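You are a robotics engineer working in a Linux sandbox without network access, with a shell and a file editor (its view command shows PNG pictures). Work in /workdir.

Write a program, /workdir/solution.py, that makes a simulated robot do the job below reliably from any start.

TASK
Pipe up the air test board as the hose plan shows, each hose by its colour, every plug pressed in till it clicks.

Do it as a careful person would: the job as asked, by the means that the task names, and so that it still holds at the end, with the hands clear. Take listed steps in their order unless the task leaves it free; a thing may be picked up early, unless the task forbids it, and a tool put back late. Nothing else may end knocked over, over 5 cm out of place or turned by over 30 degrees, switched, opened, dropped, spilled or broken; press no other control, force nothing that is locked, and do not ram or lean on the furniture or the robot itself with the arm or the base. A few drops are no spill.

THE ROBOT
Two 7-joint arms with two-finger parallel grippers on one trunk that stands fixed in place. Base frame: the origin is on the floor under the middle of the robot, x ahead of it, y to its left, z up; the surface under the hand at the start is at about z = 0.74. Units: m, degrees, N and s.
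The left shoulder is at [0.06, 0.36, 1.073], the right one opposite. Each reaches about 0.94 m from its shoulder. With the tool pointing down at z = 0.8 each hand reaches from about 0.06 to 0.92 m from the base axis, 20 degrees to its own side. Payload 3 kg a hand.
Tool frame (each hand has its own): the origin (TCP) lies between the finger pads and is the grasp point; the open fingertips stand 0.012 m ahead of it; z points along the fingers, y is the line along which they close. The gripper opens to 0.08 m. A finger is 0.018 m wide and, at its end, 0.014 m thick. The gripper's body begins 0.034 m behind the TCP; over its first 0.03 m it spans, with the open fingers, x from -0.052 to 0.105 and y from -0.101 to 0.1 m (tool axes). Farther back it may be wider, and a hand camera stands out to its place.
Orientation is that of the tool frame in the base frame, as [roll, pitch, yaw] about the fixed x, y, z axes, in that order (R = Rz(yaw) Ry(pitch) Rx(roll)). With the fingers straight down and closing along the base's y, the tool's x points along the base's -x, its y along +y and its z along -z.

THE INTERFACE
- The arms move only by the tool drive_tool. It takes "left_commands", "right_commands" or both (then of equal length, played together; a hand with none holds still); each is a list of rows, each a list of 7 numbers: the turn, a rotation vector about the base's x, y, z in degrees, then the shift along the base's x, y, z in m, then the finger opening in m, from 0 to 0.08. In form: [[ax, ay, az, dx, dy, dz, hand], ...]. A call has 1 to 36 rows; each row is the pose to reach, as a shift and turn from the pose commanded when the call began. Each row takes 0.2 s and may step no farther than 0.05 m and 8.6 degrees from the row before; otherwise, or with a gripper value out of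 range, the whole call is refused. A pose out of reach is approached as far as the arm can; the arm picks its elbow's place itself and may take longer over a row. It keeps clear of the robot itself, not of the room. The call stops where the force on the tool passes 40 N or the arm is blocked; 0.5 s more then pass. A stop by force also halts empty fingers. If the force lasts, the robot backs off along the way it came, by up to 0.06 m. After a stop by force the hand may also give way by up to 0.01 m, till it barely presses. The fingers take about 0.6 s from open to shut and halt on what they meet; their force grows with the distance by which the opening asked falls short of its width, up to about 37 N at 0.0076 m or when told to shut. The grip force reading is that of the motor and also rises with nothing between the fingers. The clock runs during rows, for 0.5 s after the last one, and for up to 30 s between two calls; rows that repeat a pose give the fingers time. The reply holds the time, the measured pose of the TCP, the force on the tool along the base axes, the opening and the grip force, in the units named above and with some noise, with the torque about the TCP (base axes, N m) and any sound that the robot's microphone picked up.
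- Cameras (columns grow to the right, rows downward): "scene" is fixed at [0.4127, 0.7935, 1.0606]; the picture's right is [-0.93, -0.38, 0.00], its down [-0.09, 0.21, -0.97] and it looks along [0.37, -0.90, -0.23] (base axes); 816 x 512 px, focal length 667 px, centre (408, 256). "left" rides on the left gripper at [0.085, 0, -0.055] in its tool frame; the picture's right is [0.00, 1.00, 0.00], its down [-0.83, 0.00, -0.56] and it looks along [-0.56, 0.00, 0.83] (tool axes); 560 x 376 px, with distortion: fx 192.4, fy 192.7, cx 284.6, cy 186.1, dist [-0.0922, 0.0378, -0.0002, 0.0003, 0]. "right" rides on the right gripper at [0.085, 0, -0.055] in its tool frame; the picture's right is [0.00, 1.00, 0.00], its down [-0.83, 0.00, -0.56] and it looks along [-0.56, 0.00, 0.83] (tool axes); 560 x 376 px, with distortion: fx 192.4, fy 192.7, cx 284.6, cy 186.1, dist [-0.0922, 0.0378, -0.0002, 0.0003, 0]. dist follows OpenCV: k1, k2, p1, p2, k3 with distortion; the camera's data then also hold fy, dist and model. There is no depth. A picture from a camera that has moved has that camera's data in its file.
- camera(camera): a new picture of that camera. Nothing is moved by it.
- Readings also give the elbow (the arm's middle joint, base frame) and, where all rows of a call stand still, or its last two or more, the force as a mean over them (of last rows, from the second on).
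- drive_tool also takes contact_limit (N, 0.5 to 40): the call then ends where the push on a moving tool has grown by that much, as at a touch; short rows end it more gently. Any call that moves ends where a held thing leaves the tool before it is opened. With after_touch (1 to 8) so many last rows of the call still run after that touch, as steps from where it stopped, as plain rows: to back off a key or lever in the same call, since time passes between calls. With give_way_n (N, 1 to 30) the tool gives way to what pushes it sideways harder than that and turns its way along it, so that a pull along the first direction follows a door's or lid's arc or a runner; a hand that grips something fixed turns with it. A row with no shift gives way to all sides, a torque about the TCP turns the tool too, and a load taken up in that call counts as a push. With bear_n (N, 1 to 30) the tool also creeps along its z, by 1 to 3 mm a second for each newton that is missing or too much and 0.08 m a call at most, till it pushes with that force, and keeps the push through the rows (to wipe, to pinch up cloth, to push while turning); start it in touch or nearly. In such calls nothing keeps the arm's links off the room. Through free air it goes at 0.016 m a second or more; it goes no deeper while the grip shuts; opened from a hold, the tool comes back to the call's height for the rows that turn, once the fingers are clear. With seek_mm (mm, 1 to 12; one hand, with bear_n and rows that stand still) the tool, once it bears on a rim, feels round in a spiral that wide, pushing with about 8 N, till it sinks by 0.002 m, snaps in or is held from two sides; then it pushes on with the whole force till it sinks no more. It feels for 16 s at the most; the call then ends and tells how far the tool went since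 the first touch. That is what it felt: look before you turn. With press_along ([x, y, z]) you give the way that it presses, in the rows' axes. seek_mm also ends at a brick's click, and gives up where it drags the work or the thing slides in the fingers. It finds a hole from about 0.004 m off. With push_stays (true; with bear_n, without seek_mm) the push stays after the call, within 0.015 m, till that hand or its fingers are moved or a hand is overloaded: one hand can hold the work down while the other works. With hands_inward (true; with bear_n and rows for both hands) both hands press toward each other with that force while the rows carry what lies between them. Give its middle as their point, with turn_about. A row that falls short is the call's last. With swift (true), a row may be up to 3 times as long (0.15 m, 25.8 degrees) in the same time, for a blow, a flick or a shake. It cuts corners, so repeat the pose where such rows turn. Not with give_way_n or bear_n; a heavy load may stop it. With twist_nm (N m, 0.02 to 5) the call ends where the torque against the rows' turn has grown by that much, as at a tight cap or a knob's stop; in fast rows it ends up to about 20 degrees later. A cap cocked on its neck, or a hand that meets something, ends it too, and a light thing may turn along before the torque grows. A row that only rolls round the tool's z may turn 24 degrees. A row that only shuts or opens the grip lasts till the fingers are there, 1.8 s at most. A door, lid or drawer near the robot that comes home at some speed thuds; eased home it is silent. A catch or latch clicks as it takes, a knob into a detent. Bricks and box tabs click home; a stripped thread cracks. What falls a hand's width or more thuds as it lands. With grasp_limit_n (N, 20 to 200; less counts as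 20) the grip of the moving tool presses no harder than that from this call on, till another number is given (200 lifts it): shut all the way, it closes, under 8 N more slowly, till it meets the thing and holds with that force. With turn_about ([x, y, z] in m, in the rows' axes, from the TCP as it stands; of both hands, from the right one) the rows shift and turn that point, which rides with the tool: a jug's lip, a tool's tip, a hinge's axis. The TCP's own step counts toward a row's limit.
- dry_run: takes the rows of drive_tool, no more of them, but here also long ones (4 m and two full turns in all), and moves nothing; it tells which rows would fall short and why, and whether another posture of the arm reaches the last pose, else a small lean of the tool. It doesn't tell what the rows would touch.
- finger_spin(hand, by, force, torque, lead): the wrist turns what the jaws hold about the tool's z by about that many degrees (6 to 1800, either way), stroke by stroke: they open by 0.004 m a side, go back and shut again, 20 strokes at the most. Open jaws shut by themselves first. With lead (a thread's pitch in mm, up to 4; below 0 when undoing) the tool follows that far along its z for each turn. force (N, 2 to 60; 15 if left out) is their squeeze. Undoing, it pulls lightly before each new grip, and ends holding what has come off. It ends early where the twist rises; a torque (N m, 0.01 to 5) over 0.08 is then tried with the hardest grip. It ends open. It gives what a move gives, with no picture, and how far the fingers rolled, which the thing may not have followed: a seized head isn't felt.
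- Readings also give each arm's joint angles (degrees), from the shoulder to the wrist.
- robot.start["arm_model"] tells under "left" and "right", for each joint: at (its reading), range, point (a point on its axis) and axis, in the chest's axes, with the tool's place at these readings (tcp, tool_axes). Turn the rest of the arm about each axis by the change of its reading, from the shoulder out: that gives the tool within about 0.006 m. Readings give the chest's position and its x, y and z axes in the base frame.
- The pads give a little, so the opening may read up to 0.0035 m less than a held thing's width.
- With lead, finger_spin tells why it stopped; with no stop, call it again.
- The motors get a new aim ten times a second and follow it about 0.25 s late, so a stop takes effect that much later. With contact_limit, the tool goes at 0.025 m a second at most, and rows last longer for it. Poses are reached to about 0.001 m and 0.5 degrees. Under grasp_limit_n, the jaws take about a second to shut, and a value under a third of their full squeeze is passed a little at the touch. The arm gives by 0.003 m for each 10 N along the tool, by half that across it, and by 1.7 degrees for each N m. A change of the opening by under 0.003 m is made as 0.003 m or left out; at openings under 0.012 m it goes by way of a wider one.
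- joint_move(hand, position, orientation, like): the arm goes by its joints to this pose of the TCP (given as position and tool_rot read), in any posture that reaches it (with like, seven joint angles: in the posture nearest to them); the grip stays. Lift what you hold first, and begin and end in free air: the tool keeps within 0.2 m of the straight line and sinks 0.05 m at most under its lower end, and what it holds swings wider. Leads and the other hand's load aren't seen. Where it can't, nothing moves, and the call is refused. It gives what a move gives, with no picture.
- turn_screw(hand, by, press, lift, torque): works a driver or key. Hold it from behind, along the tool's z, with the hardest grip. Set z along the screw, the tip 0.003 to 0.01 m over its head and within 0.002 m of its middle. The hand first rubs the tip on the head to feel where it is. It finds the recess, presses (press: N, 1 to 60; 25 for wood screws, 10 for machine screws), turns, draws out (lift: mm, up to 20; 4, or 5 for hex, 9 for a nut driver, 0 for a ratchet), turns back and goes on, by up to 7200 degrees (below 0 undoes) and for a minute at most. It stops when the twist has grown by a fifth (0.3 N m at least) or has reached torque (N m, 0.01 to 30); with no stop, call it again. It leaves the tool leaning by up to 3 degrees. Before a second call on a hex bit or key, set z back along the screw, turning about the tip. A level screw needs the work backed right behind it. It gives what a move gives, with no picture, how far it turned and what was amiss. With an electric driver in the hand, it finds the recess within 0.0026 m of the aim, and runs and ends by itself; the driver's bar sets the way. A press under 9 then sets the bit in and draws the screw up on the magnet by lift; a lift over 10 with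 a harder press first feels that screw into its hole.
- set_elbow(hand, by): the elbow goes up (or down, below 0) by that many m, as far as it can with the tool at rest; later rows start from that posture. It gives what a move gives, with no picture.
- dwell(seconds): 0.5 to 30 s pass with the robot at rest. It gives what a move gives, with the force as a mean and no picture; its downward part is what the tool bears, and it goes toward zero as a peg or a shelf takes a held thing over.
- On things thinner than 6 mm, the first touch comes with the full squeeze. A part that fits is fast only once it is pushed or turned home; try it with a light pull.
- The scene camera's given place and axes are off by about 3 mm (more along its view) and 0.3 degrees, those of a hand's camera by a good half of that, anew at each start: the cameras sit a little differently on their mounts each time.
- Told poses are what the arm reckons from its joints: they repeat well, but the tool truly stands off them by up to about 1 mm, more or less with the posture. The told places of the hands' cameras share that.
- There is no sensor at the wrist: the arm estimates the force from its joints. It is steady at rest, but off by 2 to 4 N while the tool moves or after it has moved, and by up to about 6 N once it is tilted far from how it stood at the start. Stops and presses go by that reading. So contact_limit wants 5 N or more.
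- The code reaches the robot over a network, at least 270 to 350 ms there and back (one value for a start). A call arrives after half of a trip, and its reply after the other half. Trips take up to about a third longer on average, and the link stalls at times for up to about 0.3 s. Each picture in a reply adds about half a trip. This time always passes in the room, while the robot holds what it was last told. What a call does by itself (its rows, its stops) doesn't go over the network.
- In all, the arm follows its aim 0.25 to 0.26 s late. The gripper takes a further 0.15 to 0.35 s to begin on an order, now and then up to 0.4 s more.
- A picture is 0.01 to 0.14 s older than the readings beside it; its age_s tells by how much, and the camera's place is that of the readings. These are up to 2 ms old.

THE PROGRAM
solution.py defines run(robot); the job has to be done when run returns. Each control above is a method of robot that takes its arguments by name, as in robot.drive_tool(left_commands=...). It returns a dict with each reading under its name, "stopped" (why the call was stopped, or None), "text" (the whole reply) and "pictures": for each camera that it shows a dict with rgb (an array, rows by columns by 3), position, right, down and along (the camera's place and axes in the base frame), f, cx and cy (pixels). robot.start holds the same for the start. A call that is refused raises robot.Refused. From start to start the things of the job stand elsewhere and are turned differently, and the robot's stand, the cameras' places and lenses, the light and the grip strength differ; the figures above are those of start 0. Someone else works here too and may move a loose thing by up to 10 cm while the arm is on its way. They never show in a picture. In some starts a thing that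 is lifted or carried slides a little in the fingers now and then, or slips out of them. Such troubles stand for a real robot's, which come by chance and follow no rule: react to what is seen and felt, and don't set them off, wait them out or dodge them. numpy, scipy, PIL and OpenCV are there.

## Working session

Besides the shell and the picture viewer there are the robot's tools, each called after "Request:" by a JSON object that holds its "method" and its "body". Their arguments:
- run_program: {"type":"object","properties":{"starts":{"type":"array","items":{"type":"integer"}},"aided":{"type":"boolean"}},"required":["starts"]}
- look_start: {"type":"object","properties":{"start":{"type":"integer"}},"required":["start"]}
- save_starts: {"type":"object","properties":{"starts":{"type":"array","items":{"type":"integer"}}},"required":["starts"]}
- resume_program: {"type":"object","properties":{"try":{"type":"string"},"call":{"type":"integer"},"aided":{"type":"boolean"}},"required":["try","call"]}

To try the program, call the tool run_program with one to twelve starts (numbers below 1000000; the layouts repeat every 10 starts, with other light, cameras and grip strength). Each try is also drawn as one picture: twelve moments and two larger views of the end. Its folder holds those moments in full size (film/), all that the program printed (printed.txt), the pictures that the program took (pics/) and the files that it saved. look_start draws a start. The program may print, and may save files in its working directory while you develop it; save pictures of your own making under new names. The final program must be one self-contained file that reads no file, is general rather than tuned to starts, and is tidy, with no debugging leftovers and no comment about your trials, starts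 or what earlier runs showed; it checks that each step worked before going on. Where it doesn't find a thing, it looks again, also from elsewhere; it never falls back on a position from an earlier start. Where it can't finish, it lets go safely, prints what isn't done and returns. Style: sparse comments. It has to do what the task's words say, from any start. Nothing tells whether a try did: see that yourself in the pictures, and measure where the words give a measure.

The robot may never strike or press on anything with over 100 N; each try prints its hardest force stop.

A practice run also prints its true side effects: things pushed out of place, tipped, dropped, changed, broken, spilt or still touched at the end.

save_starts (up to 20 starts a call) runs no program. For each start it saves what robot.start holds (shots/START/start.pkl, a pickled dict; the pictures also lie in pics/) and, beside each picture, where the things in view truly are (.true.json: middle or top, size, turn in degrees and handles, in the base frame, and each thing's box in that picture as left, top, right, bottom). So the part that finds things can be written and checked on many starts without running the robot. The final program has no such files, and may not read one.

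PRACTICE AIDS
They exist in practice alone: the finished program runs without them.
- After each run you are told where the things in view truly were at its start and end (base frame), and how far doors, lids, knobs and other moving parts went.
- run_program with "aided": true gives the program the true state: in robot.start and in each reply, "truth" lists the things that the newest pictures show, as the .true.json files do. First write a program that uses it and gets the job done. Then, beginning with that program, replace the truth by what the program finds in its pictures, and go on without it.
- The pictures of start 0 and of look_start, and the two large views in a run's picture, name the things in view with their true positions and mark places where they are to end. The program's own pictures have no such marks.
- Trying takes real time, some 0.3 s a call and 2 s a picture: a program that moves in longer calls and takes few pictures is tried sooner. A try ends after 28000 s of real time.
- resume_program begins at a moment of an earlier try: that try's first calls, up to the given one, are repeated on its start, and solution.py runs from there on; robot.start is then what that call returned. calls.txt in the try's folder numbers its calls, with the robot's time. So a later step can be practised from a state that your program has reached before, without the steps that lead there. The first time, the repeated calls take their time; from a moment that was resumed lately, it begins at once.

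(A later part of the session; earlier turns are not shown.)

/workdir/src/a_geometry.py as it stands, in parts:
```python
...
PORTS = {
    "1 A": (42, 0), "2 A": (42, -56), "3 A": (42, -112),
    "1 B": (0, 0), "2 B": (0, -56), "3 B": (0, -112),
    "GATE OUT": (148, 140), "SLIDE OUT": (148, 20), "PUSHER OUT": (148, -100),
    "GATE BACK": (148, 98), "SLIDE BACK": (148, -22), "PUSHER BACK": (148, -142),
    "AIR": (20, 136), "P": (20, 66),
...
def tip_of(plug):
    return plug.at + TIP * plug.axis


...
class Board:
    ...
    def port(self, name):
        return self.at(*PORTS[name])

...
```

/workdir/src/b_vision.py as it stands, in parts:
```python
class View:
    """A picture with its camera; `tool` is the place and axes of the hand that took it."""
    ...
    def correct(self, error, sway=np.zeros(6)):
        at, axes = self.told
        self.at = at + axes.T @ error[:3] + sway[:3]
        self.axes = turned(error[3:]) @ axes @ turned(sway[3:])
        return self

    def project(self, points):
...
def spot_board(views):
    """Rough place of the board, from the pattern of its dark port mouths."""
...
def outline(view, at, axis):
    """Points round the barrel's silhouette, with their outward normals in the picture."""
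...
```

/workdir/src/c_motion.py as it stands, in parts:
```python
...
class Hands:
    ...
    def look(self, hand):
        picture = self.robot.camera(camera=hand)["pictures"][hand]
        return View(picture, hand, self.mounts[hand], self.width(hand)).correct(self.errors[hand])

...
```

```bash
cd /workdir && ls -la . src dev runs && cat src/a_geometry.py
```

```text
.:
total 64
drwxr-xr-x  9 agent agent  4096 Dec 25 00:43 .
drwxr-xr-x 22 root  root   4096 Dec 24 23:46 ..
drwxr-xr-x  2 agent agent  4096 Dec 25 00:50 dev
drwxr-xr-x  2 agent agent  4096 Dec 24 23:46 pics
drwxr-xr-x 21 agent agent  4096 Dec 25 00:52 runs
drwxr-xr-x 12 agent agent  4096 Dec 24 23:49 shots
-rw-r--r--  1 agent agent 25399 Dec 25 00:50 solution.py
drwxr-xr-x  2 agent agent  4096 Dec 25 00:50 src
drwxr-xr-x  3 agent agent  4096 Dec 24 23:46 start0
drwxr-xr-x  2 agent agent  4096 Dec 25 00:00 v

dev:
total 100
drwxr-xr-x 2 agent agent 4096 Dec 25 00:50 .
drwxr-xr-x 9 agent agent 4096 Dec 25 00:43 ..
-rw-r--r-- 1 agent agent 1426 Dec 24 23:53 cam.py
-rw-r--r-- 1 agent agent 1725 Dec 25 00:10 kin.py
-rw-r--r-- 1 agent agent 3768 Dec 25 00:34 lib0.py
-rw-r--r-- 1 agent agent  889 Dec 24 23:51 m1.py
-rw-r--r-- 1 agent agent 1035 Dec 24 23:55 m2.py
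-rw-r--r-- 1 agent agent 1173 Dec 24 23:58 m3.py
-rw-r--r-- 1 agent agent 1646 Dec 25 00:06 m4.py
-rw-r--r-- 1 agent agent  706 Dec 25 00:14 m5.py
-rw-r--r-- 1 agent agent  846 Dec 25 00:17 m6.py
-rw-r--r-- 1 agent agent  959 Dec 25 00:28 m7.py
-rw-r--r-- 1 agent agent  341 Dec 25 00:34 m8.py
-rw-r--r-- 1 agent agent  840 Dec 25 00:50 m9.py
-rw-r--r-- 1 agent agent  839 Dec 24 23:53 show.py
-rw-r--r-- 1 agent agent 1569 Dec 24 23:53 t1.py
-rw-r--r-- 1 agent agent 1271 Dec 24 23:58 t2.py
-rw-r--r-- 1 agent agent 1468 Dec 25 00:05 t3.py
-rw-r--r-- 1 agent agent  855 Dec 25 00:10 t4.py
-rw-r--r-- 1 agent agent 2996 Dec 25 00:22 t5.py
-rw-r--r-- 1 agent agent 1605 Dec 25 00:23 t6.py
-rw-r--r-- 1 agent agent 2091 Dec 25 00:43 u1.py
-rw-r--r-- 1 agent agent 2028 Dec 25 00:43 u2.py
-rw-r--r-- 1 agent agent 1534 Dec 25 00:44 u3.py
-rw-r--r-- 1 agent agent 1329 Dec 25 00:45 u4.py

runs:
total 84
drwxr-xr-x 21 agent agent 4096 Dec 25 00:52 .
drwxr-xr-x  9 agent agent 4096 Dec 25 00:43 ..
drwxr-xr-x  3 agent agent 4096 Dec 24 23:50 002_start9
drwxr-xr-x  4 agent agent 4096 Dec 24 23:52 003_start0
drwxr-xr-x  4 agent agent 4096 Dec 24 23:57 004_start0
drwxr-xr-x  4 agent agent 4096 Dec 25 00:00 005_start0
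drwxr-xr-x  4 agent agent 4096 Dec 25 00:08 006_start0
drwxr-xr-x  4 agent agent 4096 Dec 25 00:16 007_start0
drwxr-xr-x  4 agent agent 4096 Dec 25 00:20 008_start0
drwxr-xr-x  4 agent agent 4096 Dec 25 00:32 009_start0
drwxr-xr-x  4 agent agent 4096 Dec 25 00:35 010_start0
drwxr-xr-x  4 agent agent 4096 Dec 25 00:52 011_start0
drwxr-xr-x  4 agent agent 4096 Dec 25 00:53 011_start1
drwxr-xr-x  4 agent agent 4096 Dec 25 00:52 011_start2
drwxr-xr-x  4 agent agent 4096 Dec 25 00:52 011_start3
drwxr-xr-x  4 agent agent 4096 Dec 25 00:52 011_start4
drwxr-xr-x  4 agent agent 4096 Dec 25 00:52 011_start5
drwxr-xr-x  4 agent agent 4096 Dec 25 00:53 011_start6
drwxr-xr-x  4 agent agent 4096 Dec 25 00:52 011_start7
drwxr-xr-x  4 agent agent 4096 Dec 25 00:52 011_start8
drwxr-xr-x  4 agent agent 4096 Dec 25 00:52 011_start9

src:
total 40
drwxr-xr-x 2 agent agent  4096 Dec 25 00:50 .
drwxr-xr-x 9 agent agent  4096 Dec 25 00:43 ..
-rw-r--r-- 1 agent agent  3031 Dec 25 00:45 a_geometry.py
-rw-r--r-- 1 agent agent 13197 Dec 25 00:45 b_vision.py
-rw-r--r-- 1 agent agent  8331 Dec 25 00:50 c_motion.py
"""Pipe up the air test board.

One hand lifts a hose by a plug, the other catches the plug that dangles, and each presses its
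plug home: first the valve end, then the cylinder end.

A pose is (x, y, z, yaw, lean): the fingers close level, and point `lean` degrees from straight
down toward the heading `yaw`. A held plug stands upright when the lean equals its grip angle.
"""
import itertools
from collections import namedtuple

import cv2
import numpy as np
from scipy.optimize import least_squares
from scipy.spatial.transform import Rotation

HANDS = ("left", "right")
OTHER = {"left": "right", "right": "left"}
SIDE = {"left": 1, "right": -1}
X, Y, Z = np.eye(3)
MM = 0.001
TABLE = 0.74

# The board's make, in mm from the mouth of port 1 B.
PORT_HEIGHT = 0.058
PORTS = {
    "1 A": (42, 0), "2 A": (42, -56), "3 A": (42, -112),
    "1 B": (0, 0), "2 B": (0, -56), "3 B": (0, -112),
    "GATE OUT": (148, 140), "SLIDE OUT": (148, 20), "PUSHER OUT": (148, -100),
    "GATE BACK": (148, 98), "SLIDE BACK": (148, -22), "PUSHER BACK": (148, -142),
    "AIR": (20, 136), "P": (20, 66),
}
PLATE = (-48, 201, -192, 177, -58, -47)
ANVIL = (-13, 41, 46, 84, -58, -9)
BLOCKS = (
    PLATE, ANVIL, (-35, 55, -131, 22, -58, -9), (-25, 60, 110, 157, -58, -8),
    (121, 162, -178, 156, -58, -9),
)

# The plug's make, along its axis from the middle: tip, and the barrel's rims with their radii.
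TIP = 0.0235
RIMS = ((0.0095, 0.0061), (0.0084, 0.007), (-0.0145, 0.007), (-0.0171, 0.005))
SEAT = 0.010

Plug = namedtuple("Plug", "at axis score")


class Trouble(Exception):
    pass


def unit(v):
    return v / np.linalg.norm(v, axis=-1, keepdims=True)


def heading(yaw):
    return np.array([np.cos(np.radians(yaw)), np.sin(np.radians(yaw)), 0.0])


def yaw_of(v):
    return np.degrees(np.arctan2(v[1], v[0]))


def turned(vector):
    return cv2.Rodrigues(np.asarray(vector, float))[0]


def turn_of(matrix):
    return Rotation.from_matrix(matrix).as_rotvec()


def pose(at, yaw, lean):
    return np.array([*at, yaw, lean], float)


def shifted(p, by):
    return p + np.r_[by, 0, 0]


def axes_of(p):
    lean = np.radians(p[4])
    z = heading(p[3]) * np.sin(lean) - Z * np.cos(lean)
    y = heading(p[3] + 90)
    return np.stack([np.cross(y, z), y, z], 1)


def grip_axis(angle):
    return np.array([np.sin(np.radians(angle)), 0.0, np.cos(np.radians(angle))])


def grip_angle(plug):
    return np.degrees(np.arctan2(plug.axis[0], plug.axis[2]))


def tip_of(plug):
    return plug.at + TIP * plug.axis


def grid(origin, across, up, us, vs):
    return origin + us[:, None, None] * across + vs[None, :, None] * up


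class Board:
    def __init__(self, x, y, z, yaw):
        self.origin = np.array([x, y, z])
        self.yaw = yaw
        self.axes = turned(Z * np.radians(yaw))

    def at(self, x, y, z=0):
        return self.origin + self.axes @ np.array([x, y, z]) * MM

    def port(self, name):
        return self.at(*PORTS[name])

    def local(self, points):
        return (points - self.origin) @ self.axes / MM
```

```bash
cd /workdir && cat src/b_vision.py
```

```text
class View:
    """A picture with its camera; `tool` is the place and axes of the hand that took it."""

    def __init__(self, picture, hand=None, mount=None, opening=0.0):
        self.hand, self.opening = hand, opening
        rgb = picture["rgb"].astype(np.float32)
        cast = np.median(rgb[::4, ::4] / (rgb[::4, ::4].mean(2, keepdims=True) + 1), (0, 1))
        self.rgb = rgb / np.clip(cast / cast.mean(), 0.85, 1.15)
        self.grey = self.rgb.mean(2)
        self.focal = np.array([picture["f"], picture.get("fy", picture["f"])])
        self.centre = np.array([picture["cx"], picture["cy"]])
        self.dist = np.array(picture.get("dist", np.zeros(5)), float)
        u, _, v = np.linalg.svd(np.array([picture[k] for k in ("right", "down", "along")], float))
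        self.at, self.axes = self.told = np.array(picture["position"], float), u @ v
        self.tool = None
        if mount is not None:
            tool_axes = self.axes.T @ mount[1]
            self.tool = self.at - tool_axes @ mount[0], tool_axes
        self.tints = {}

    def correct(self, error, sway=np.zeros(6)):
        at, axes = self.told
        self.at = at + axes.T @ error[:3] + sway[:3]
        self.axes = turned(error[3:]) @ axes @ turned(sway[3:])
        return self

    def project(self, points):
        c = (points - self.at) @ self.axes.T
        depth = np.maximum(c[..., 2], 0.01)
        x, y = c[..., 0] / depth, c[..., 1] / depth
        k1, k2, p1, p2, k3 = self.dist
        r2 = np.minimum(x * x + y * y, 4.0)
        k = 1 + r2 * (k1 + r2 * (k2 + r2 * k3))
        u = x * k + 2 * p1 * x * y + p2 * (r2 + 2 * x * x)
        v = y * k + 2 * p2 * x * y + p1 * (r2 + 2 * y * y)
        return np.where(c[..., 2:] > 0.01, np.stack([u, v], -1) * self.focal + self.centre, -99.0)

    def sample(self, image, points):
        return pixels(image, self.project(points))

    def sees(self, points):
        """Whether points lie in the picture and clear of the hand's own fingers and body."""
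        uv = self.project(points)
        seen = np.all((uv > 3) & (uv < np.array(self.grey.shape[::-1]) - 4), -1)
        if self.tool is not None:
            at, axes = self.tool
            eye, ends = (self.at - at) @ axes, (points - at) @ axes
            for box in hand_boxes(self.opening)[:5] * MM:
                cuts = (box.reshape(3, 2) + [-0.0004, 0.0004] - eye[:, None]) / (ends - eye + 1e-9)[..., None]
                seen &= cuts.min(-1).max(-1).clip(0) > cuts.max(-1).min(-1).clip(None, 1)
        return seen

    def tint(self, colour):
        """How much of that colour each pixel holds: 0 for all greys."""
        if colour not in self.tints:
            r, g, b = np.moveaxis(self.rgb, 2, 0)
            if colour == "blue":
                tint = np.minimum(b - r, np.minimum(2.8 * (g - r), 2.6 * (b - g)))
            elif colour == "yellow":
                tint = np.minimum(r, g) - b
            else:
                tint = r - np.maximum(g, b) - 2 * np.maximum(g - b - 0.1 * r, 0)
            self.tints[colour] = tint
        return self.tints[colour]

    def purity(self, colour):
        """About 1 on a hose or plug of that colour, whatever the light."""
        return self.tint(colour) / (0.62 * self.rgb.max(2) + 8)


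def pixels(image, uv):
    flat = uv.reshape(-1, uv.shape[-2], 2).astype(np.float32)
    return cv2.remap(image, flat, None, cv2.INTER_LINEAR).reshape(uv.shape[:-1])


def hand_boxes(opening):
    """The hand as boxes in mm along the tool's axes: fingers, body, cable box, wrist."""
    g = opening / 2 / MM
    return np.array([
        (-9, 9, g, g + 14.5, -9, 12), (-9, 9, -g - 14.5, -g, -9, 12),
        (-10, 10, g + 4, g + 26, -34, -14), (-10, 10, -g - 26, -g - 4, -34, -14),
        (-22, 22, -101, 100, -60, -34), (-31, 31, -101, 100, -100, -60),
        (-52, -22, -18, 18, -90, -44), (-48, 48, -48, 48, -200, -100),
    ])


def spot_board(views):
    """Rough place of the board, from the pattern of its dark port mouths."""
    xs, ys = np.arange(0.42, 1.04, MM), np.arange(-0.5, 0.5, MM)
    plane = grid(Z * (TABLE + PORT_HEIGHT), X, Y, xs, ys)
    rim = [(round(5 * np.cos(a)), round(5 * np.sin(a))) for a in np.arange(12) * np.pi / 6]
    dark = np.zeros(plane.shape[:2], np.float32)
    for view in views:
        level = cv2.GaussianBlur(np.log(view.sample(view.rgb.max(2), plane) + 20), (0, 0), 1.0)
        hole = np.min([np.roll(level, step, (0, 1)) for step in rim], 0) - level
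        dark = np.maximum(dark, cv2.dilate(hole.clip(0, 0.3), np.ones((5, 5))))
    best = (-1, None)
    for yaw in range(-25, 26):
        steps = np.round(np.array(list(PORTS.values())) @ turned(Z * np.radians(yaw))[:2, :2].T).astype(int)
        total = sum(dark[110 + u:400 + u, 240 + v:760 + v] for u, v in steps)
        total = cv2.GaussianBlur(total, (0, 0), 1.5)
        i, j = np.unravel_index(total.argmax(), total.shape)
        if total[i, j] > best[0]:
            best = total[i, j], Board(xs[110 + i], ys[240 + j], TABLE + PORT_HEIGHT, yaw)
    return best[1]


def find_mouth(view, at, reach):
    """The pixel of the open port mouth near `at`, or None."""
    sight = view.at - at
    if not view.sees(at) or sight[2] < 0.33 * np.linalg.norm(sight) or np.linalg.norm(sight) > 0.33:
        return None
    step, half = 0.25 * MM, 22
    radius = np.hypot(*np.mgrid[-half:half + 1, -half:half + 1]) * step
    pattern = np.clip((radius - 0.0031) / 0.0008 + 0.5, 0, 1).astype(np.float32)
    n = round(reach / step)
    span = np.arange(-n - half, n + half + 1) * step
    patch = view.sample(view.grey, grid(at, X, Y, span, span))
    match = cv2.matchTemplate(patch, pattern, cv2.TM_CCOEFF_NORMED, mask=np.float32(radius < 0.0056))
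    match = np.nan_to_num(match, posinf=0, neginf=0)
    i, j = np.unravel_index(match.argmax(), match.shape)
    if match[i, j] < 0.82 or min(i, j) == 0 or max(i, j) == 2 * n:
        return None
    di, dj = [(a - c) / (2 * (a + c - 2 * b) - 1e-9) for a, b, c in (match[i - 1:i + 2, j], match[i, j - 1:j + 2])]
    return view.project(at + np.array([i + di - n, j + dj - n, 0]) * step)


def find_mouths(view, board, names, reach):
    found = {name: find_mouth(view, board.port(name), reach) for name in names}
    return {name: uv for name, uv in found.items() if uv is not None}


def adjust(views, board, errors, reach):
    """Fit the board's place and the two cameras' mounting errors to the port mouths seen."""
    seen = [find_mouths(view.correct(errors[view.hand]), board, PORTS, reach) for view in views]
    spread = np.r_[0.05, 0.05, 0.002, 0.1, ([0.0015] * 3 + [0.003] * 3) * 2, ([0.0004] * 3 + [0.001] * 3) * len(views)]
    first = np.r_[board.origin, np.radians(board.yaw), np.zeros(len(spread) - 4)]
    first[2] = TABLE + PORT_HEIGHT

    def unpack(x):
        x = first + x * spread
        return Board(*x[:3], np.degrees(x[3])), dict(zip(HANDS, x[4:16].reshape(2, 6))), x[16:].reshape(-1, 6)

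    def misfit(x):
        guess, mounts, sways = unpack(x)
        rows = [x]
        for view, mouths, sway in zip(views, seen, sways):
            if mouths:
                view.correct(mounts[view.hand], sway)
                off = view.project(np.array([guess.port(n) for n in mouths])) - list(mouths.values())
                rows.append(np.arcsinh(off.ravel() / 0.15))
        return np.concatenate(rows)

    fit = least_squares(misfit, np.zeros(len(spread)), max_nfev=25)
    good = np.sum(np.abs(fit.fun[len(spread):]).reshape(-1, 2).max(1) < 2)
    board, errors, _ = unpack(fit.x)
    for view in views:
        view.correct(errors[view.hand])
    return board, errors, good


def outline(view, at, axis):
    """Points round the barrel's silhouette, with their outward normals in the picture."""
    across = unit(np.cross(axis, view.at - at))
    angles = np.linspace(0, 2 * np.pi, 48, endpoint=False)[:, None]
    ring = np.cos(angles) * across + np.sin(angles) * np.cross(across, axis)
    points = np.concatenate([at + along * axis + radius * ring for along, radius in RIMS])
    hull = cv2.convexHull(view.project(points).astype(np.float32), returnPoints=False).ravel()
    points = points[np.r_[hull, hull[0]]]
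    edges = np.diff(view.project(points), axis=0)
    lengths = np.linalg.norm(edges, axis=1) + 1e-9
    run = np.r_[0, np.cumsum(lengths)]
    stops = (np.arange(72) + 0.5) / 72 * run[-1]
    normals = (edges[:, ::-1] * [1, -1] / lengths[:, None])[np.searchsorted(run, stops) - 1]
    points = np.stack([np.interp(stops, run, column) for column in points.T], 1)
    keep = view.sees(points) & (np.abs((points - at) @ across) > 0.003)
    return points[keep], normals[keep]


def find_edges(view, colour, uv, normals, reach):
    """How far along each normal the colour ends, and how sharply."""
    steps = np.arange(-reach - 1, reach + 1.01, 0.25)
    profile = pixels(view.tint(colour), uv[:, None] + steps[:, None] * normals[:, None]).clip(0)
    drop, steps = profile[:, :-8] - profile[:, 8:], steps[4:-4]
    peak = (drop * np.exp(-0.3 * (steps / reach) ** 2)).argmax(1)
    top = drop[np.arange(len(uv)), peak]
    near = np.abs(steps - steps[peak][:, None]) < 1.3
    share = near * (drop - 0.6 * top[:, None]).clip(0) + 1e-9
    return (share * steps).sum(1) / share.sum(1), top / (np.percentile(profile.max(1), 70) + 10)


def fit_plug(views, colour, plug, firm_at, firm_axis, reach=0.004):
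    """Fit the barrel's outline to the pictures; the `firm` matrices weigh moves from the guess."""
    at, axis, score = plug.at, plug.axis, 0.0
    for share in (1, 1, 0.6, 0.4, 0.25, 0.15, 0.1, 0.1):
        # Unknowns: shift, turn, and how many pixels the blur eats off the outline.
        prior = np.zeros((8, 7))
        prior[:3, :3], prior[3:6, 3:6] = firm_at, firm_axis @ np.cross(np.eye(3), axis).T
        prior[6, 3:6], prior[7, 6] = 100 * axis, 20
        rows, wants = [prior], [firm_at @ (plug.at - at), firm_axis @ (plug.axis - axis), [0, 20 * 0.24]]
        scores = []
        for view in views:
            points, normals = outline(view, at, axis)
            if len(points) < 8:
                continue
            uv = view.project(points)
            span = max(2.0, share * reach * view.focal[0] / np.linalg.norm(view.at - at))
            off, sharp = find_edges(view, colour, uv, normals, span)
            slope = np.stack([((view.project(points + e * 1e-5) - uv) * normals).sum(1) / 1e-5 for e in np.eye(3)], 1)
            weight = np.clip((sharp - 0.15) / 0.25, 0, 1) / np.hypot(1, (off + 0.24) / (0.25 * span)) / 0.4
            rows.append(np.c_[slope, np.cross(points - at, slope), -np.ones(len(off))] * weight[:, None])
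            wants.append(off * weight)
            core = at + np.linspace(-0.013, 0.006, 9)[:, None] * axis
            filled = np.mean(view.sample(view.purity(colour), core) > 0.45)
            scores.append(filled * np.mean((sharp > 0.2) & (np.abs(off + 0.24) < 0.7)))
        step = np.linalg.lstsq(np.vstack(rows), np.concatenate(wants), rcond=None)[0]
        at, axis, score = at + step[:3], turned(step[3:6]) @ axis, np.mean(scores or [0])
    return Plug(at, axis, score)


def firmness(axes, spreads):
    return np.array(axes) / np.array(spreads)[:, None]


def barrels(view, colour, plane, least=5.0):
    """Barrel-like blobs on a plane of 1 mm cells: (place, way of the tip, half width in mm)."""
    mask = np.float32(view.sample(view.purity(colour), plane) > 0.5)
    depth = cv2.distanceTransform(np.uint8(mask), cv2.DIST_L2, 5)
    bulk = cv2.GaussianBlur(depth, (0, 0), 2.5)
    peaks = np.argwhere((bulk == cv2.dilate(bulk, np.ones((9, 9)))) & (depth >= least) & (depth < 13))
    along, aside = np.mgrid[-36:28, -13:14].reshape(2, -1).astype(float)
    wide = np.abs(aside)
    zones = (((along > -14) & (along < 14) & (wide < 6), 1.0), ((np.abs(along) < 12) & (wide > 9), -0.5),
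             ((along > 18) & (wide < 6), -0.5), ((along < -25) & (wide < 4), 0.6))
    pattern = sum(zone * weight / zone.sum() for zone, weight in zones)
    angles = np.radians(np.arange(0, 360, 6))[:, None]
    rows, columns = along * np.cos(angles) - aside * np.sin(angles), along * np.sin(angles) + aside * np.cos(angles)
    found = []
    for i, j in peaks:
        scale = np.clip(depth[i, j] / 7.3, 0.75, 1.35)
        k = (pixels(mask, np.stack([j + columns * scale, i + rows * scale], -1)) @ pattern).argmax()
        way = np.cos(angles[k]) * (plane[1, 0] - plane[0, 0]) + np.sin(angles[k]) * (plane[0, 1] - plane[0, 0])
        found.append((plane[i, j] + 4 * way * scale, unit(way), depth[i, j]))
    return found


def distinct(plugs):
    kept = []
    for plug in sorted(plugs, key=lambda p: -p.score):
        if all(np.linalg.norm(plug.at - other.at) > 0.012 for other in kept):
            kept.append(plug)
    return kept


def lying_plugs(view, colour, table, around, reach):
    span = np.arange(-reach, reach, MM)
    plane = grid(np.r_[around[:2], table + 0.007], X, Y, span, span)
    level = firmness(np.eye(3), (0.02, 0.02, 0.0005)), firmness(np.eye(3), (0.5, 0.5, 0.02))
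    fits = [fit_plug([view], colour, Plug(at, way, 0), *level) for at, way, _ in barrels(view, colour, plane)]
    return distinct(plug for plug in fits if plug.score > 0.45)
```

```bash
cd /workdir && cat src/c_motion.py dev/m9.py dev/u1.py dev/show.py
```

```text
class Arm:
    """The arm's kinematics, to tell beforehand which poses it reaches."""

    def __init__(self, start, hand):
        model, chest = start["arm_model"][hand], np.array(start["chest position"])
        self.zero, self.limits = np.radians(model["at"]), np.radians(model["range"])
        self.points, self.axes = np.array(model["point"]) + chest, unit(np.array(model["axis"]))
        u, _, v = np.linalg.svd(np.array(model["tool_axes"]).T)
        self.tool = np.array(model["tcp"]) + chest, u @ v
        self.home = pose((0.58, 0.3 * SIDE[hand], 1.03), 0, 0)
        self.posture = self.follow(self.zero, steps([pose(self.tool[0], 0, 0), self.home]))

    def forward(self, joints):
        turn, shift, points, axes = np.eye(3), np.zeros(3), [], []
        for point, axis, angle in zip(self.points, self.axes, joints - self.zero):
            points.append(turn @ point + shift)
            axes.append(turn @ axis)
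            turn = turn @ turned(axis * angle)
            shift = points[-1] - turn @ point
        at = turn @ self.tool[0] + shift
        return at, turn @ self.tool[1], np.vstack([np.cross(axes, at - np.array(points)).T, np.transpose(axes)])

    def follow(self, joints, path):
        """The joint angles at the end of the path; None if it leads out of reach."""
        for p in path:
            for _ in range(3):
                at, axes, slope = self.forward(joints)
                error = np.r_[p[:3] - at, cv2.Rodrigues(axes_of(p) @ axes.T)[0].ravel()]
                joints = joints + slope.T @ np.linalg.solve(slope @ slope.T + 1e-5 * np.eye(6), error)
            room = np.minimum(joints - self.limits[:, 0], self.limits[:, 1] - joints)
            if np.linalg.norm(error) > 0.003 or room.min() < np.radians(6) or joints[3] < np.radians(42):
                return None
        return joints

    def reaches(self, *poses):
        return self.follow(self.posture, steps([self.home, *poses], 0.08, 15)) is not None


def span_of(a, b, step, turn):
    return max(np.linalg.norm(b[:3] - a[:3]) / step, np.linalg.norm(b[3:] - a[3:]) / turn)


def steps(poses, step=0.02, turn=5):
    path = []
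    for a, b in zip(poses, poses[1:]):
        count = max(1, int(np.ceil(span_of(a, b, step, turn))))
        path += [a + (b - a) * k / count for k in range(1, count + 1)]
    return path


def hand_shell(opening):
    """Points on the hand's surface, in the tool's axes."""
    points = []
    for box in hand_boxes(opening):
        pitch = 3.5 if box[1] < 11 and box[0] > -11 else 7 if box[4] > -100 else 14
        lines = [np.linspace(a, b, int((b - a) / pitch) + 2) for a, b in box.reshape(3, 2)]
        cells = np.stack(np.meshgrid(*lines), -1).reshape(-1, 3)
        points.append(cells[np.any((cells == box[::2]) | (cells == box[1::2]), 1)])
    for a, b in (((75, -58), (93, -46)), ((93, -46), (109, -66)), ((109, -66), (92, -80)), ((75, -58), (30, -90))):
        points += [[(x, y, z) for y in (-12.5, -6, 0, 6, 12.5)] for x, z in np.linspace(a, b, 7)]
    return np.concatenate(points) * MM


def box_gap(points, boxes):
    """Least distance of the points from the boxes; below 0 inside."""
    boxes = np.array(boxes, float)
    out = np.maximum(boxes[:, ::2] - points[:, None], points[:, None] - boxes[:, 1::2])
    return np.min(np.linalg.norm(out.clip(0), axis=2) + out.max(2).clip(None, 0))


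class Hands:
    """Both hands: their commanded poses, what they hold, and their cameras."""

    def __init__(self, robot):
        self.robot, self.reading = robot, robot.start
        self.arms = {h: Arm(robot.start, h) for h in HANDS}
        self.aim = {h: self.measured(h) for h in HANDS}
        self.opening = {h: min(0.08, self.width(h)) for h in HANDS}
        self.held = dict.fromkeys(HANDS)
        self.heard = []
        self.errors = {h: np.zeros(6) for h in HANDS}
        self.mounts = {}
        for h in HANDS:
            (at, axes), view = self.measured(h), View(robot.start["pictures"][h])
            self.mounts[h] = axes.T @ (view.at - at), view.axes @ axes

    def measured(self, hand):
        axes = Rotation.from_euler("xyz", self.reading[hand + "_tool_rot"], degrees=True).as_matrix()
        return np.array(self.reading[hand + "_position"]), axes

    def width(self, hand):
        return self.reading[hand + "_grip_width"]

    def force(self, hand):
        return np.array(self.reading[hand + "_contact_force"])

    def joints(self, hand):
        return np.radians(self.reading[hand + "_joint angles"])

    def pose(self, hand):
        at, axes = self.aim[hand]
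        yaw = yaw_of(np.cross(axes[:, 1], Z))
        yaw += 360 * (yaw < -150) if hand == "left" else -360 * (yaw > 170)
        return pose(at, yaw, np.degrees(np.arctan2(axes[:, 2] @ heading(yaw), -axes[2, 2])))

    def look(self, hand):
        picture = self.robot.camera(camera=hand)["pictures"][hand]
        return View(picture, hand, self.mounts[hand], self.width(hand)).correct(self.errors[hand])

    def move(self, *legs):
        """Run the legs one after the other. A leg maps hands to poses, and may give `step` (m a row),
        `smooth`, `grip` (hand: opening) and `wait` (rows at its end)."""
        now, grips, rows = {h: self.pose(h) for h in HANDS}, dict(self.opening), []
        used = [h for h in HANDS if any(h in leg or h in leg.get("grip", ()) for leg in legs)]
        for leg in legs:
            grips = {**grips, **leg.get("grip", {})}
            to = {h: leg.get(h, now[h]) for h in used}
            span = max(span_of(now[h], to[h], leg.get("step", 0.04), 7) for h in used)
            smooth = leg.get("smooth", False)
            count = max(1, int(np.ceil(span * (1.5 if smooth else 1))))
            for k in [*range(1, count + 1), *[count] * leg.get("wait", 0)]:
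                share = 3 * (k / count) ** 2 - 2 * (k / count) ** 3 if smooth else k / count
                rows.append({h: (now[h] + (to[h] - now[h]) * share, grips[h]) for h in used})
            now.update(to)
        while rows:
            rows = self.send(rows)

    def send(self, rows):
        """Drive as many of the rows as fit in one call, and give back the rest."""
        commands = {h: [np.zeros(7)] for h in rows[0]}
        count = 0
        for row in rows[:36]:
            new = {h: np.r_[np.degrees(turn_of(axes_of(p) @ self.aim[h][1].T)), p[:3] - self.aim[h][0], grip]
                   for h, (p, grip) in row.items()}
            if count and any(np.linalg.norm((new[h] - commands[h][-1])[:3]) > 8.4 for h in row):
                break
            for h in row:
                commands[h].append(new[h])
            count += 1
        self.take(self.robot.drive_tool(**{h + "_commands": np.array(c[1:]).tolist() for h, c in commands.items()}))
        short = "out of reach" in self.reading["text"]
        for h, (p, grip) in rows[count - 1].items():
            astray = short and np.linalg.norm(self.measured(h)[0] - p[:3]) > 0.002
            self.aim[h] = self.measured(h) if self.reading["stopped"] or astray else (p[:3], axes_of(p))
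            self.opening[h] = 0.0 if self.held[h] and self.width(h) < 0.016 and self.reading["stopped"] else grip
            if astray:
                self.reading["stopped"] = self.reading["stopped"] or f"the {h} hand fell short"
        self.check_grips()
        if self.reading["stopped"]:
            raise Trouble(self.reading["stopped"])
        return rows[count:]

    def take(self, reading):
        self.reading = reading
        self.heard += [line for line in reading["text"].split("\n") if line.startswith("heard")]

    def check_grips(self):
        lost = [h for h in HANDS if self.held[h] and self.width(h) < (0.010 if self.held[h].score else 0.0012)]
        for h in lost:
            self.held[h] = None
        if lost:
            raise Trouble(f"the hose slipped from the {lost[0]} hand")

    def unwind(self, hand):
        """With the hand at home, bring the elbow and wrist back to their usual posture."""
        arm = self.arms[hand]
        if np.abs(self.joints(hand) - arm.posture).max() > np.radians(12):
            self.take(self.robot.joint_move(hand=hand, position=arm.home[:3].tolist(), orientation=[180, 0, 180],
                                            like=np.degrees(arm.posture).tolist()))
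            self.aim[hand] = self.measured(hand)

def run(robot):
    import pickle
    hands=Hands(robot)
    board=spot_board([View(p) for p in robot.start['pictures'].values()])
    views=[]
    for x,y,z,yaw,lean in ((60,135,135,0,5),(100,135,165,-10,45),(50,350,120,90,-34)):
        hands.move({**{h:pose(board.at(x,SIDE[h]*y-7,z),SIDE[h]*yaw,lean) for h in HANDS},'wait':1,'grip':dict.fromkeys(HANDS,0.08 if yaw<50 else 0.028)})
        views+=[hands.look(h) for h in HANDS]
    E=hands.errors
    for reach in (0.007,0.003):
        board,E,good=adjust(views,board,E,reach)
    print(np.round(board.origin*1000,1),round(board.yaw,2),{h:np.round(e*1000,1).tolist() for h,e in E.items()},good,hands.reading['right_joint angles'])
    pickle.dump({'views':[{k:v for k,v in vars(w).items() if k not in ('grey','tints')} for w in views],'board':vars(board),'E':E},open('look.pkl','wb'))
import sys,pickle,time,glob,json
exec(open('src/a_geometry.py').read()+open('src/b_vision.py').read())
np.set_printoptions(precision=2,suppress=True,linewidth=170)
def load(f): return pickle.load(open(f,'rb'))
def mount_of(st,h):
    v=View(st['pictures'][h]); R=Rotation.from_euler('xyz',st[h+'_tool_rot'],degrees=True).as_matrix()
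    return R.T@(v.at-st[h+'_position']), v.axes@R
def draw(view,plugs,sc=1,im=None):
    im=cv2.resize(view.rgb.clip(0,255).astype(np.uint8),None,fx=sc,fy=sc,interpolation=cv2.INTER_CUBIC) if im is None else im
    for p in plugs:
        pts,n=outline(view,p.at,p.axis)
        for u in (view.project(pts)+0.5)*sc-0.5: cv2.circle(im,tuple(int(round(x*16)) for x in u),8,(0,255,0),-1,cv2.LINE_AA,4)
        u=(view.project(tip_of(p))+0.5)*sc-0.5; cv2.circle(im,tuple(int(round(x)) for x in u),2,(255,0,255),-1); cv2.putText(im,'%.2f'%p.score,tuple(int(x) for x in u),0,0.4,(255,255,255))
    return im
if __name__=='__main__':
    st=load('shots/0/start.pkl'); M={h:mount_of(st,h) for h in HANDS}; print(M['left'])
    t=time.time(); b=spot_board([View(p) for p in st['pictures'].values()]); print(b.origin*1000,b.yaw,time.time()-t)
    def V(f,h='left'):
        D=load(f); return View(D['pic'],h,M[h],D['read'][h+'_grip_width']),D
    vs=[V(f)[0] for f in ('runs/003_start0/a0.pkl','runs/003_start0/a2.pkl','runs/005_start0/p4.pkl','runs/006_start0/l1.pkl')]
    E={h:np.zeros(6) for h in HANDS}
    for reach in (0.007,0.003):
        t=time.time(); b,E,good=adjust(vs,b,E,reach); print(b.origin*1000,b.yaw,E['left']*1000,good,time.time()-t)
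    tiles=[]
    for f in ('runs/003_start0/a0.pkl','runs/003_start0/a7.pkl','runs/005_start0/p1.pkl','runs/005_start0/p0.pkl'):
        v,D=V(f); v.correct(E['left']); t=time.time(); L=[p for c in ('blue','yellow','red') for p in lying_plugs(v,c,0.74,v.at+v.axes[2]*0.1,0.3)]
        print(f,time.time()-t); [print('  ',p.at*1000,round(yaw_of(p.axis),1),round(p.score,2)) for p in L]
        tiles.append(draw(v,L,1.5))
    cv2.imwrite('v/a.png',np.vstack([np.hstack(tiles[:2]),np.hstack(tiles[2:])])[...,::-1])
import sys,cv2,pickle,numpy as np
# usage: show.py out cols scale files...
out,cols,sc=sys.argv[1],int(sys.argv[2]),float(sys.argv[3])
ims=[]
for f in sys.argv[4:]:
    crop=None
    if '@' in f: f,c=f.split('@'); crop=list(map(int,c.split(',')))
    im=cv2.cvtColor(pickle.load(open(f,'rb'))['pic']['rgb'],cv2.COLOR_RGB2BGR) if f.endswith('.pkl') else cv2.imread(f)
    if crop: im=im[crop[1]:crop[3],crop[0]:crop[2]]
    im=cv2.resize(im,None,fx=sc,fy=sc,interpolation=cv2.INTER_CUBIC if sc>=1 else cv2.INTER_AREA)
    cv2.putText(im,f.split('/')[-1],(4,14),0,0.5,(0,255,0),1)
    ims.append(im)
H=max(i.shape[0] for i in ims);W=max(i.shape[1] for i in ims)
rows=(len(ims)+cols-1)//cols
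o=np.zeros((H*rows,W*cols,3),np.uint8)
for k,i in enumerate(ims): o[k//cols*H:k//cols*H+i.shape[0],k%cols*W:k%cols*W+i.shape[1]]=i
cv2.imwrite(out,o)
```

```bash
cd /workdir && ls runs/011_start7/pics runs/011_start7 && python3 dev/show.py v/a.png 3 1.0 $(ls runs/011_start7/pics/*.png | grep -v scene | head -9)
```

```text
runs/011_start7:
calls.txt
film
film.png
look.pkl
pics
printed.txt
solution.py

runs/011_start7/pics:
000_left.json
000_left.png
000_right.json
000_right.png
000_scene.json
000_scene.png
002_left.json
002_left.png
003_right.json
003_right.png
006_left.json
006_left.png
007_right.json
007_right.png
010_left.json
010_left.png
011_right.json
011_right.png
```

View /workdir/v/a.png

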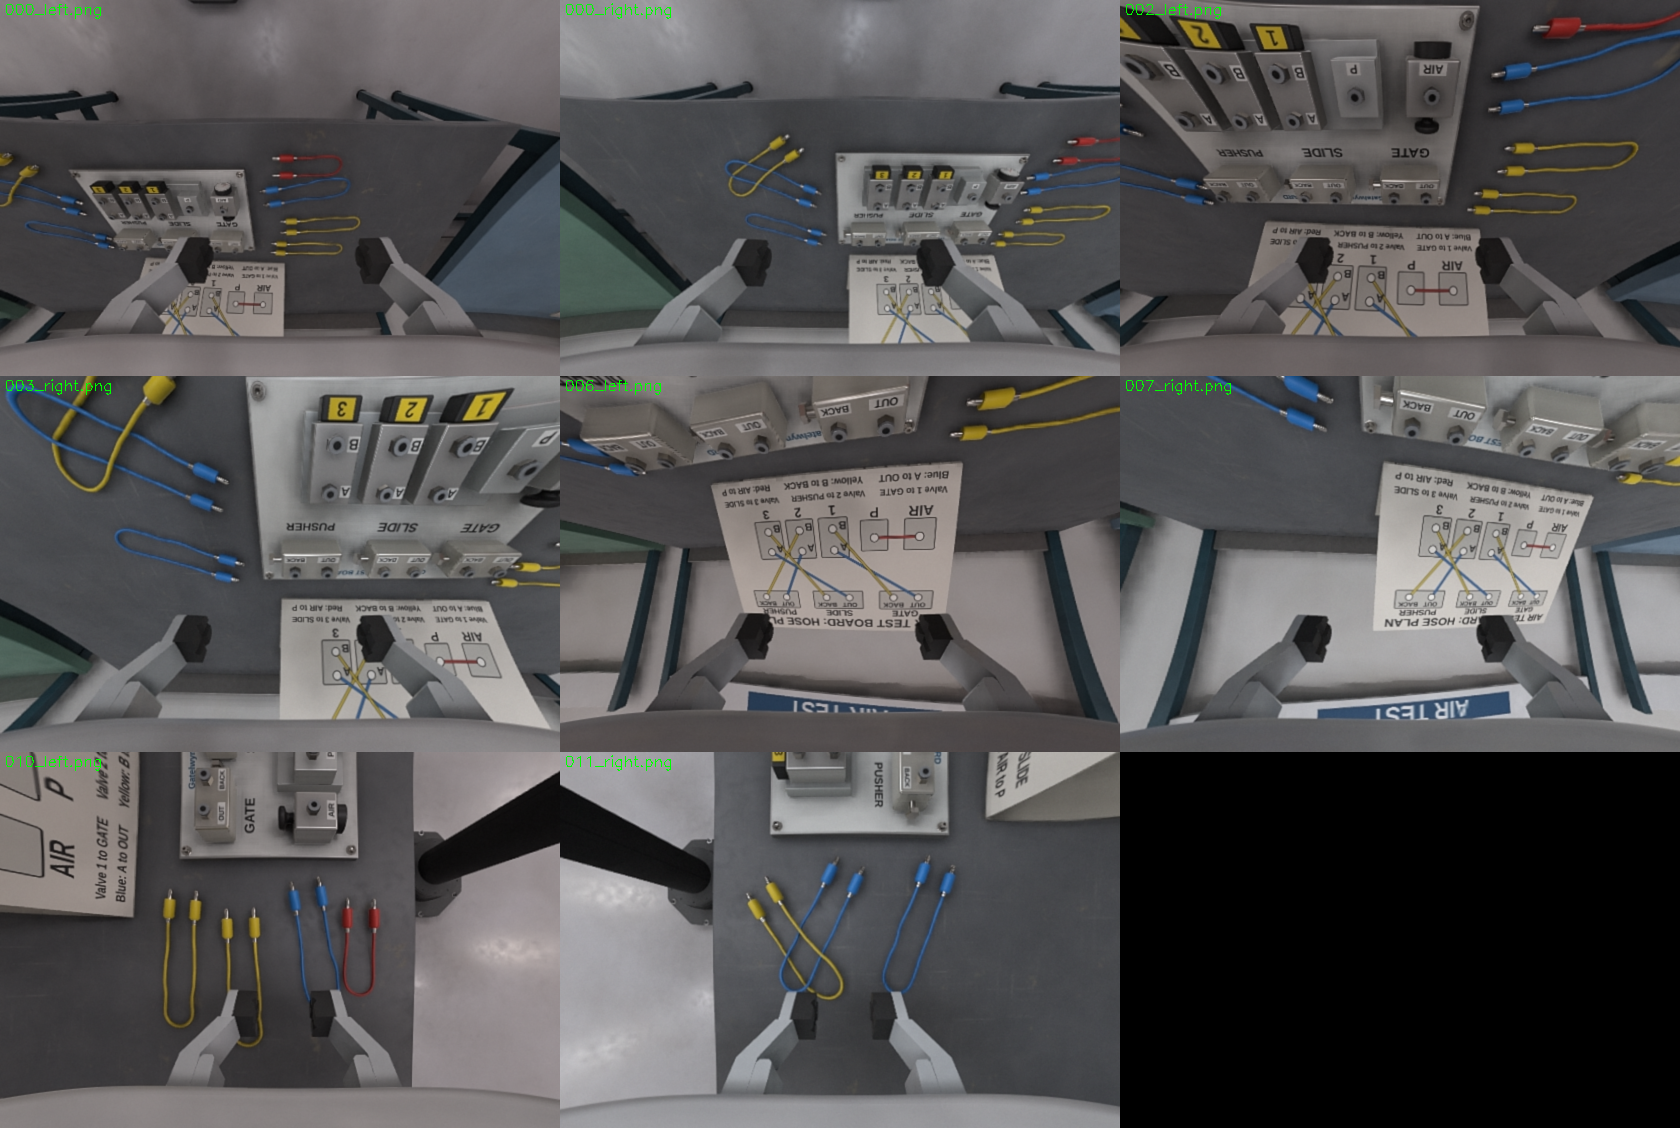

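```bash
cd /workdir && cat > dev/w.py <<'EOF'
import sys,pickle,time,glob,json
exec(''.join(open(f).read() for f in sorted(glob.glob('src/[abc]_*.py'))))
np.set_printoptions(precision=2,suppress=True,linewidth=170)
def load(f): return pickle.load(open(f,'rb'))
def as_view(d):
    v=View.__new__(View); vars(v).update(d); v.rgb=np.float32(v.rgb); v.grey=v.rgb.mean(2); v.tints={}; return v
def survey(k):
    D=load(f'runs/011_start{k}/look.pkl'); return [as_view(d) for d in D['views']],D
def img(view,sc=1): return cv2.resize(view.rgb.clip(0,255).astype(np.uint8),None,fx=sc,fy=sc,interpolation=cv2.INTER_CUBIC)
def dots(im,view,pts,sc=1,col=(0,255,0),r=1.5):
    for u in (view.project(np.array(pts).reshape(-1,3))+0.5)*sc-0.5: cv2.circle(im,tuple(int(round(x*16)) for x in u),int(r*16),col,-1,cv2.LINE_AA,4)
    return im
def draw(view,plugs,sc=1,im=None):
    im=img(view,sc) if im is None else im
    for p in plugs:
        pts,n=outline(view,p.at,p.axis)
        if len(pts): dots(im,view,pts,sc,r=0.5)
        u=(view.project(tip_of(p))+0.5)*sc-0.5; cv2.circle(im,tuple(int(round(x)) for x in u),2,(255,0,255),-1); cv2.putText(im,'%.2f'%p.score,tuple(int(x) for x in u),0,0.4,(255,255,255))
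    return im
def tile(ims,cols,out='v/a.png'):
    H=max(i.shape[0] for i in ims);W=max(i.shape[1] for i in ims); rows=(len(ims)+cols-1)//cols
    o=np.zeros((H*rows,W*cols,3),np.uint8)
    for k,i in enumerate(ims): o[k//cols*H:k//cols*H+i.shape[0],k%cols*W:k%cols*W+i.shape[1]]=i
    cv2.imwrite(out,o[...,::-1])
EOF
cat > dev/w1.py <<'EOF'
exec(open('dev/w.py').read())
ims=[]
for k in (2,7):
    st=load(f'shots/{k}/start.pkl'); vs,D=survey(k)
    sv=[View(p) for p in st['pictures'].values()]
    b=spot_board(sv); print(k,b.origin,b.yaw,list(st['pictures']))
    b2=spot_board(vs[:2]); print(b2.origin,b2.yaw)
    for v in [sv[0],vs[0],vs[1]]:
        v.correct(np.zeros(6)); ims.append(dots(dots(img(v),v,[b.port(n) for n in PORTS]),v,[b2.port(n) for n in PORTS],col=(255,0,255),r=1))
tile(ims,3)
EOF
python3 dev/w1.py
```

```text
2 [ 0.67 -0.04  0.8 ] 0 ['scene', 'right', 'left']
[ 0.66 -0.05  0.8 ] 0
7 [0.67 0.03 0.8 ] 0 ['scene', 'right', 'left']
[0.66 0.05 0.8 ] 0
```

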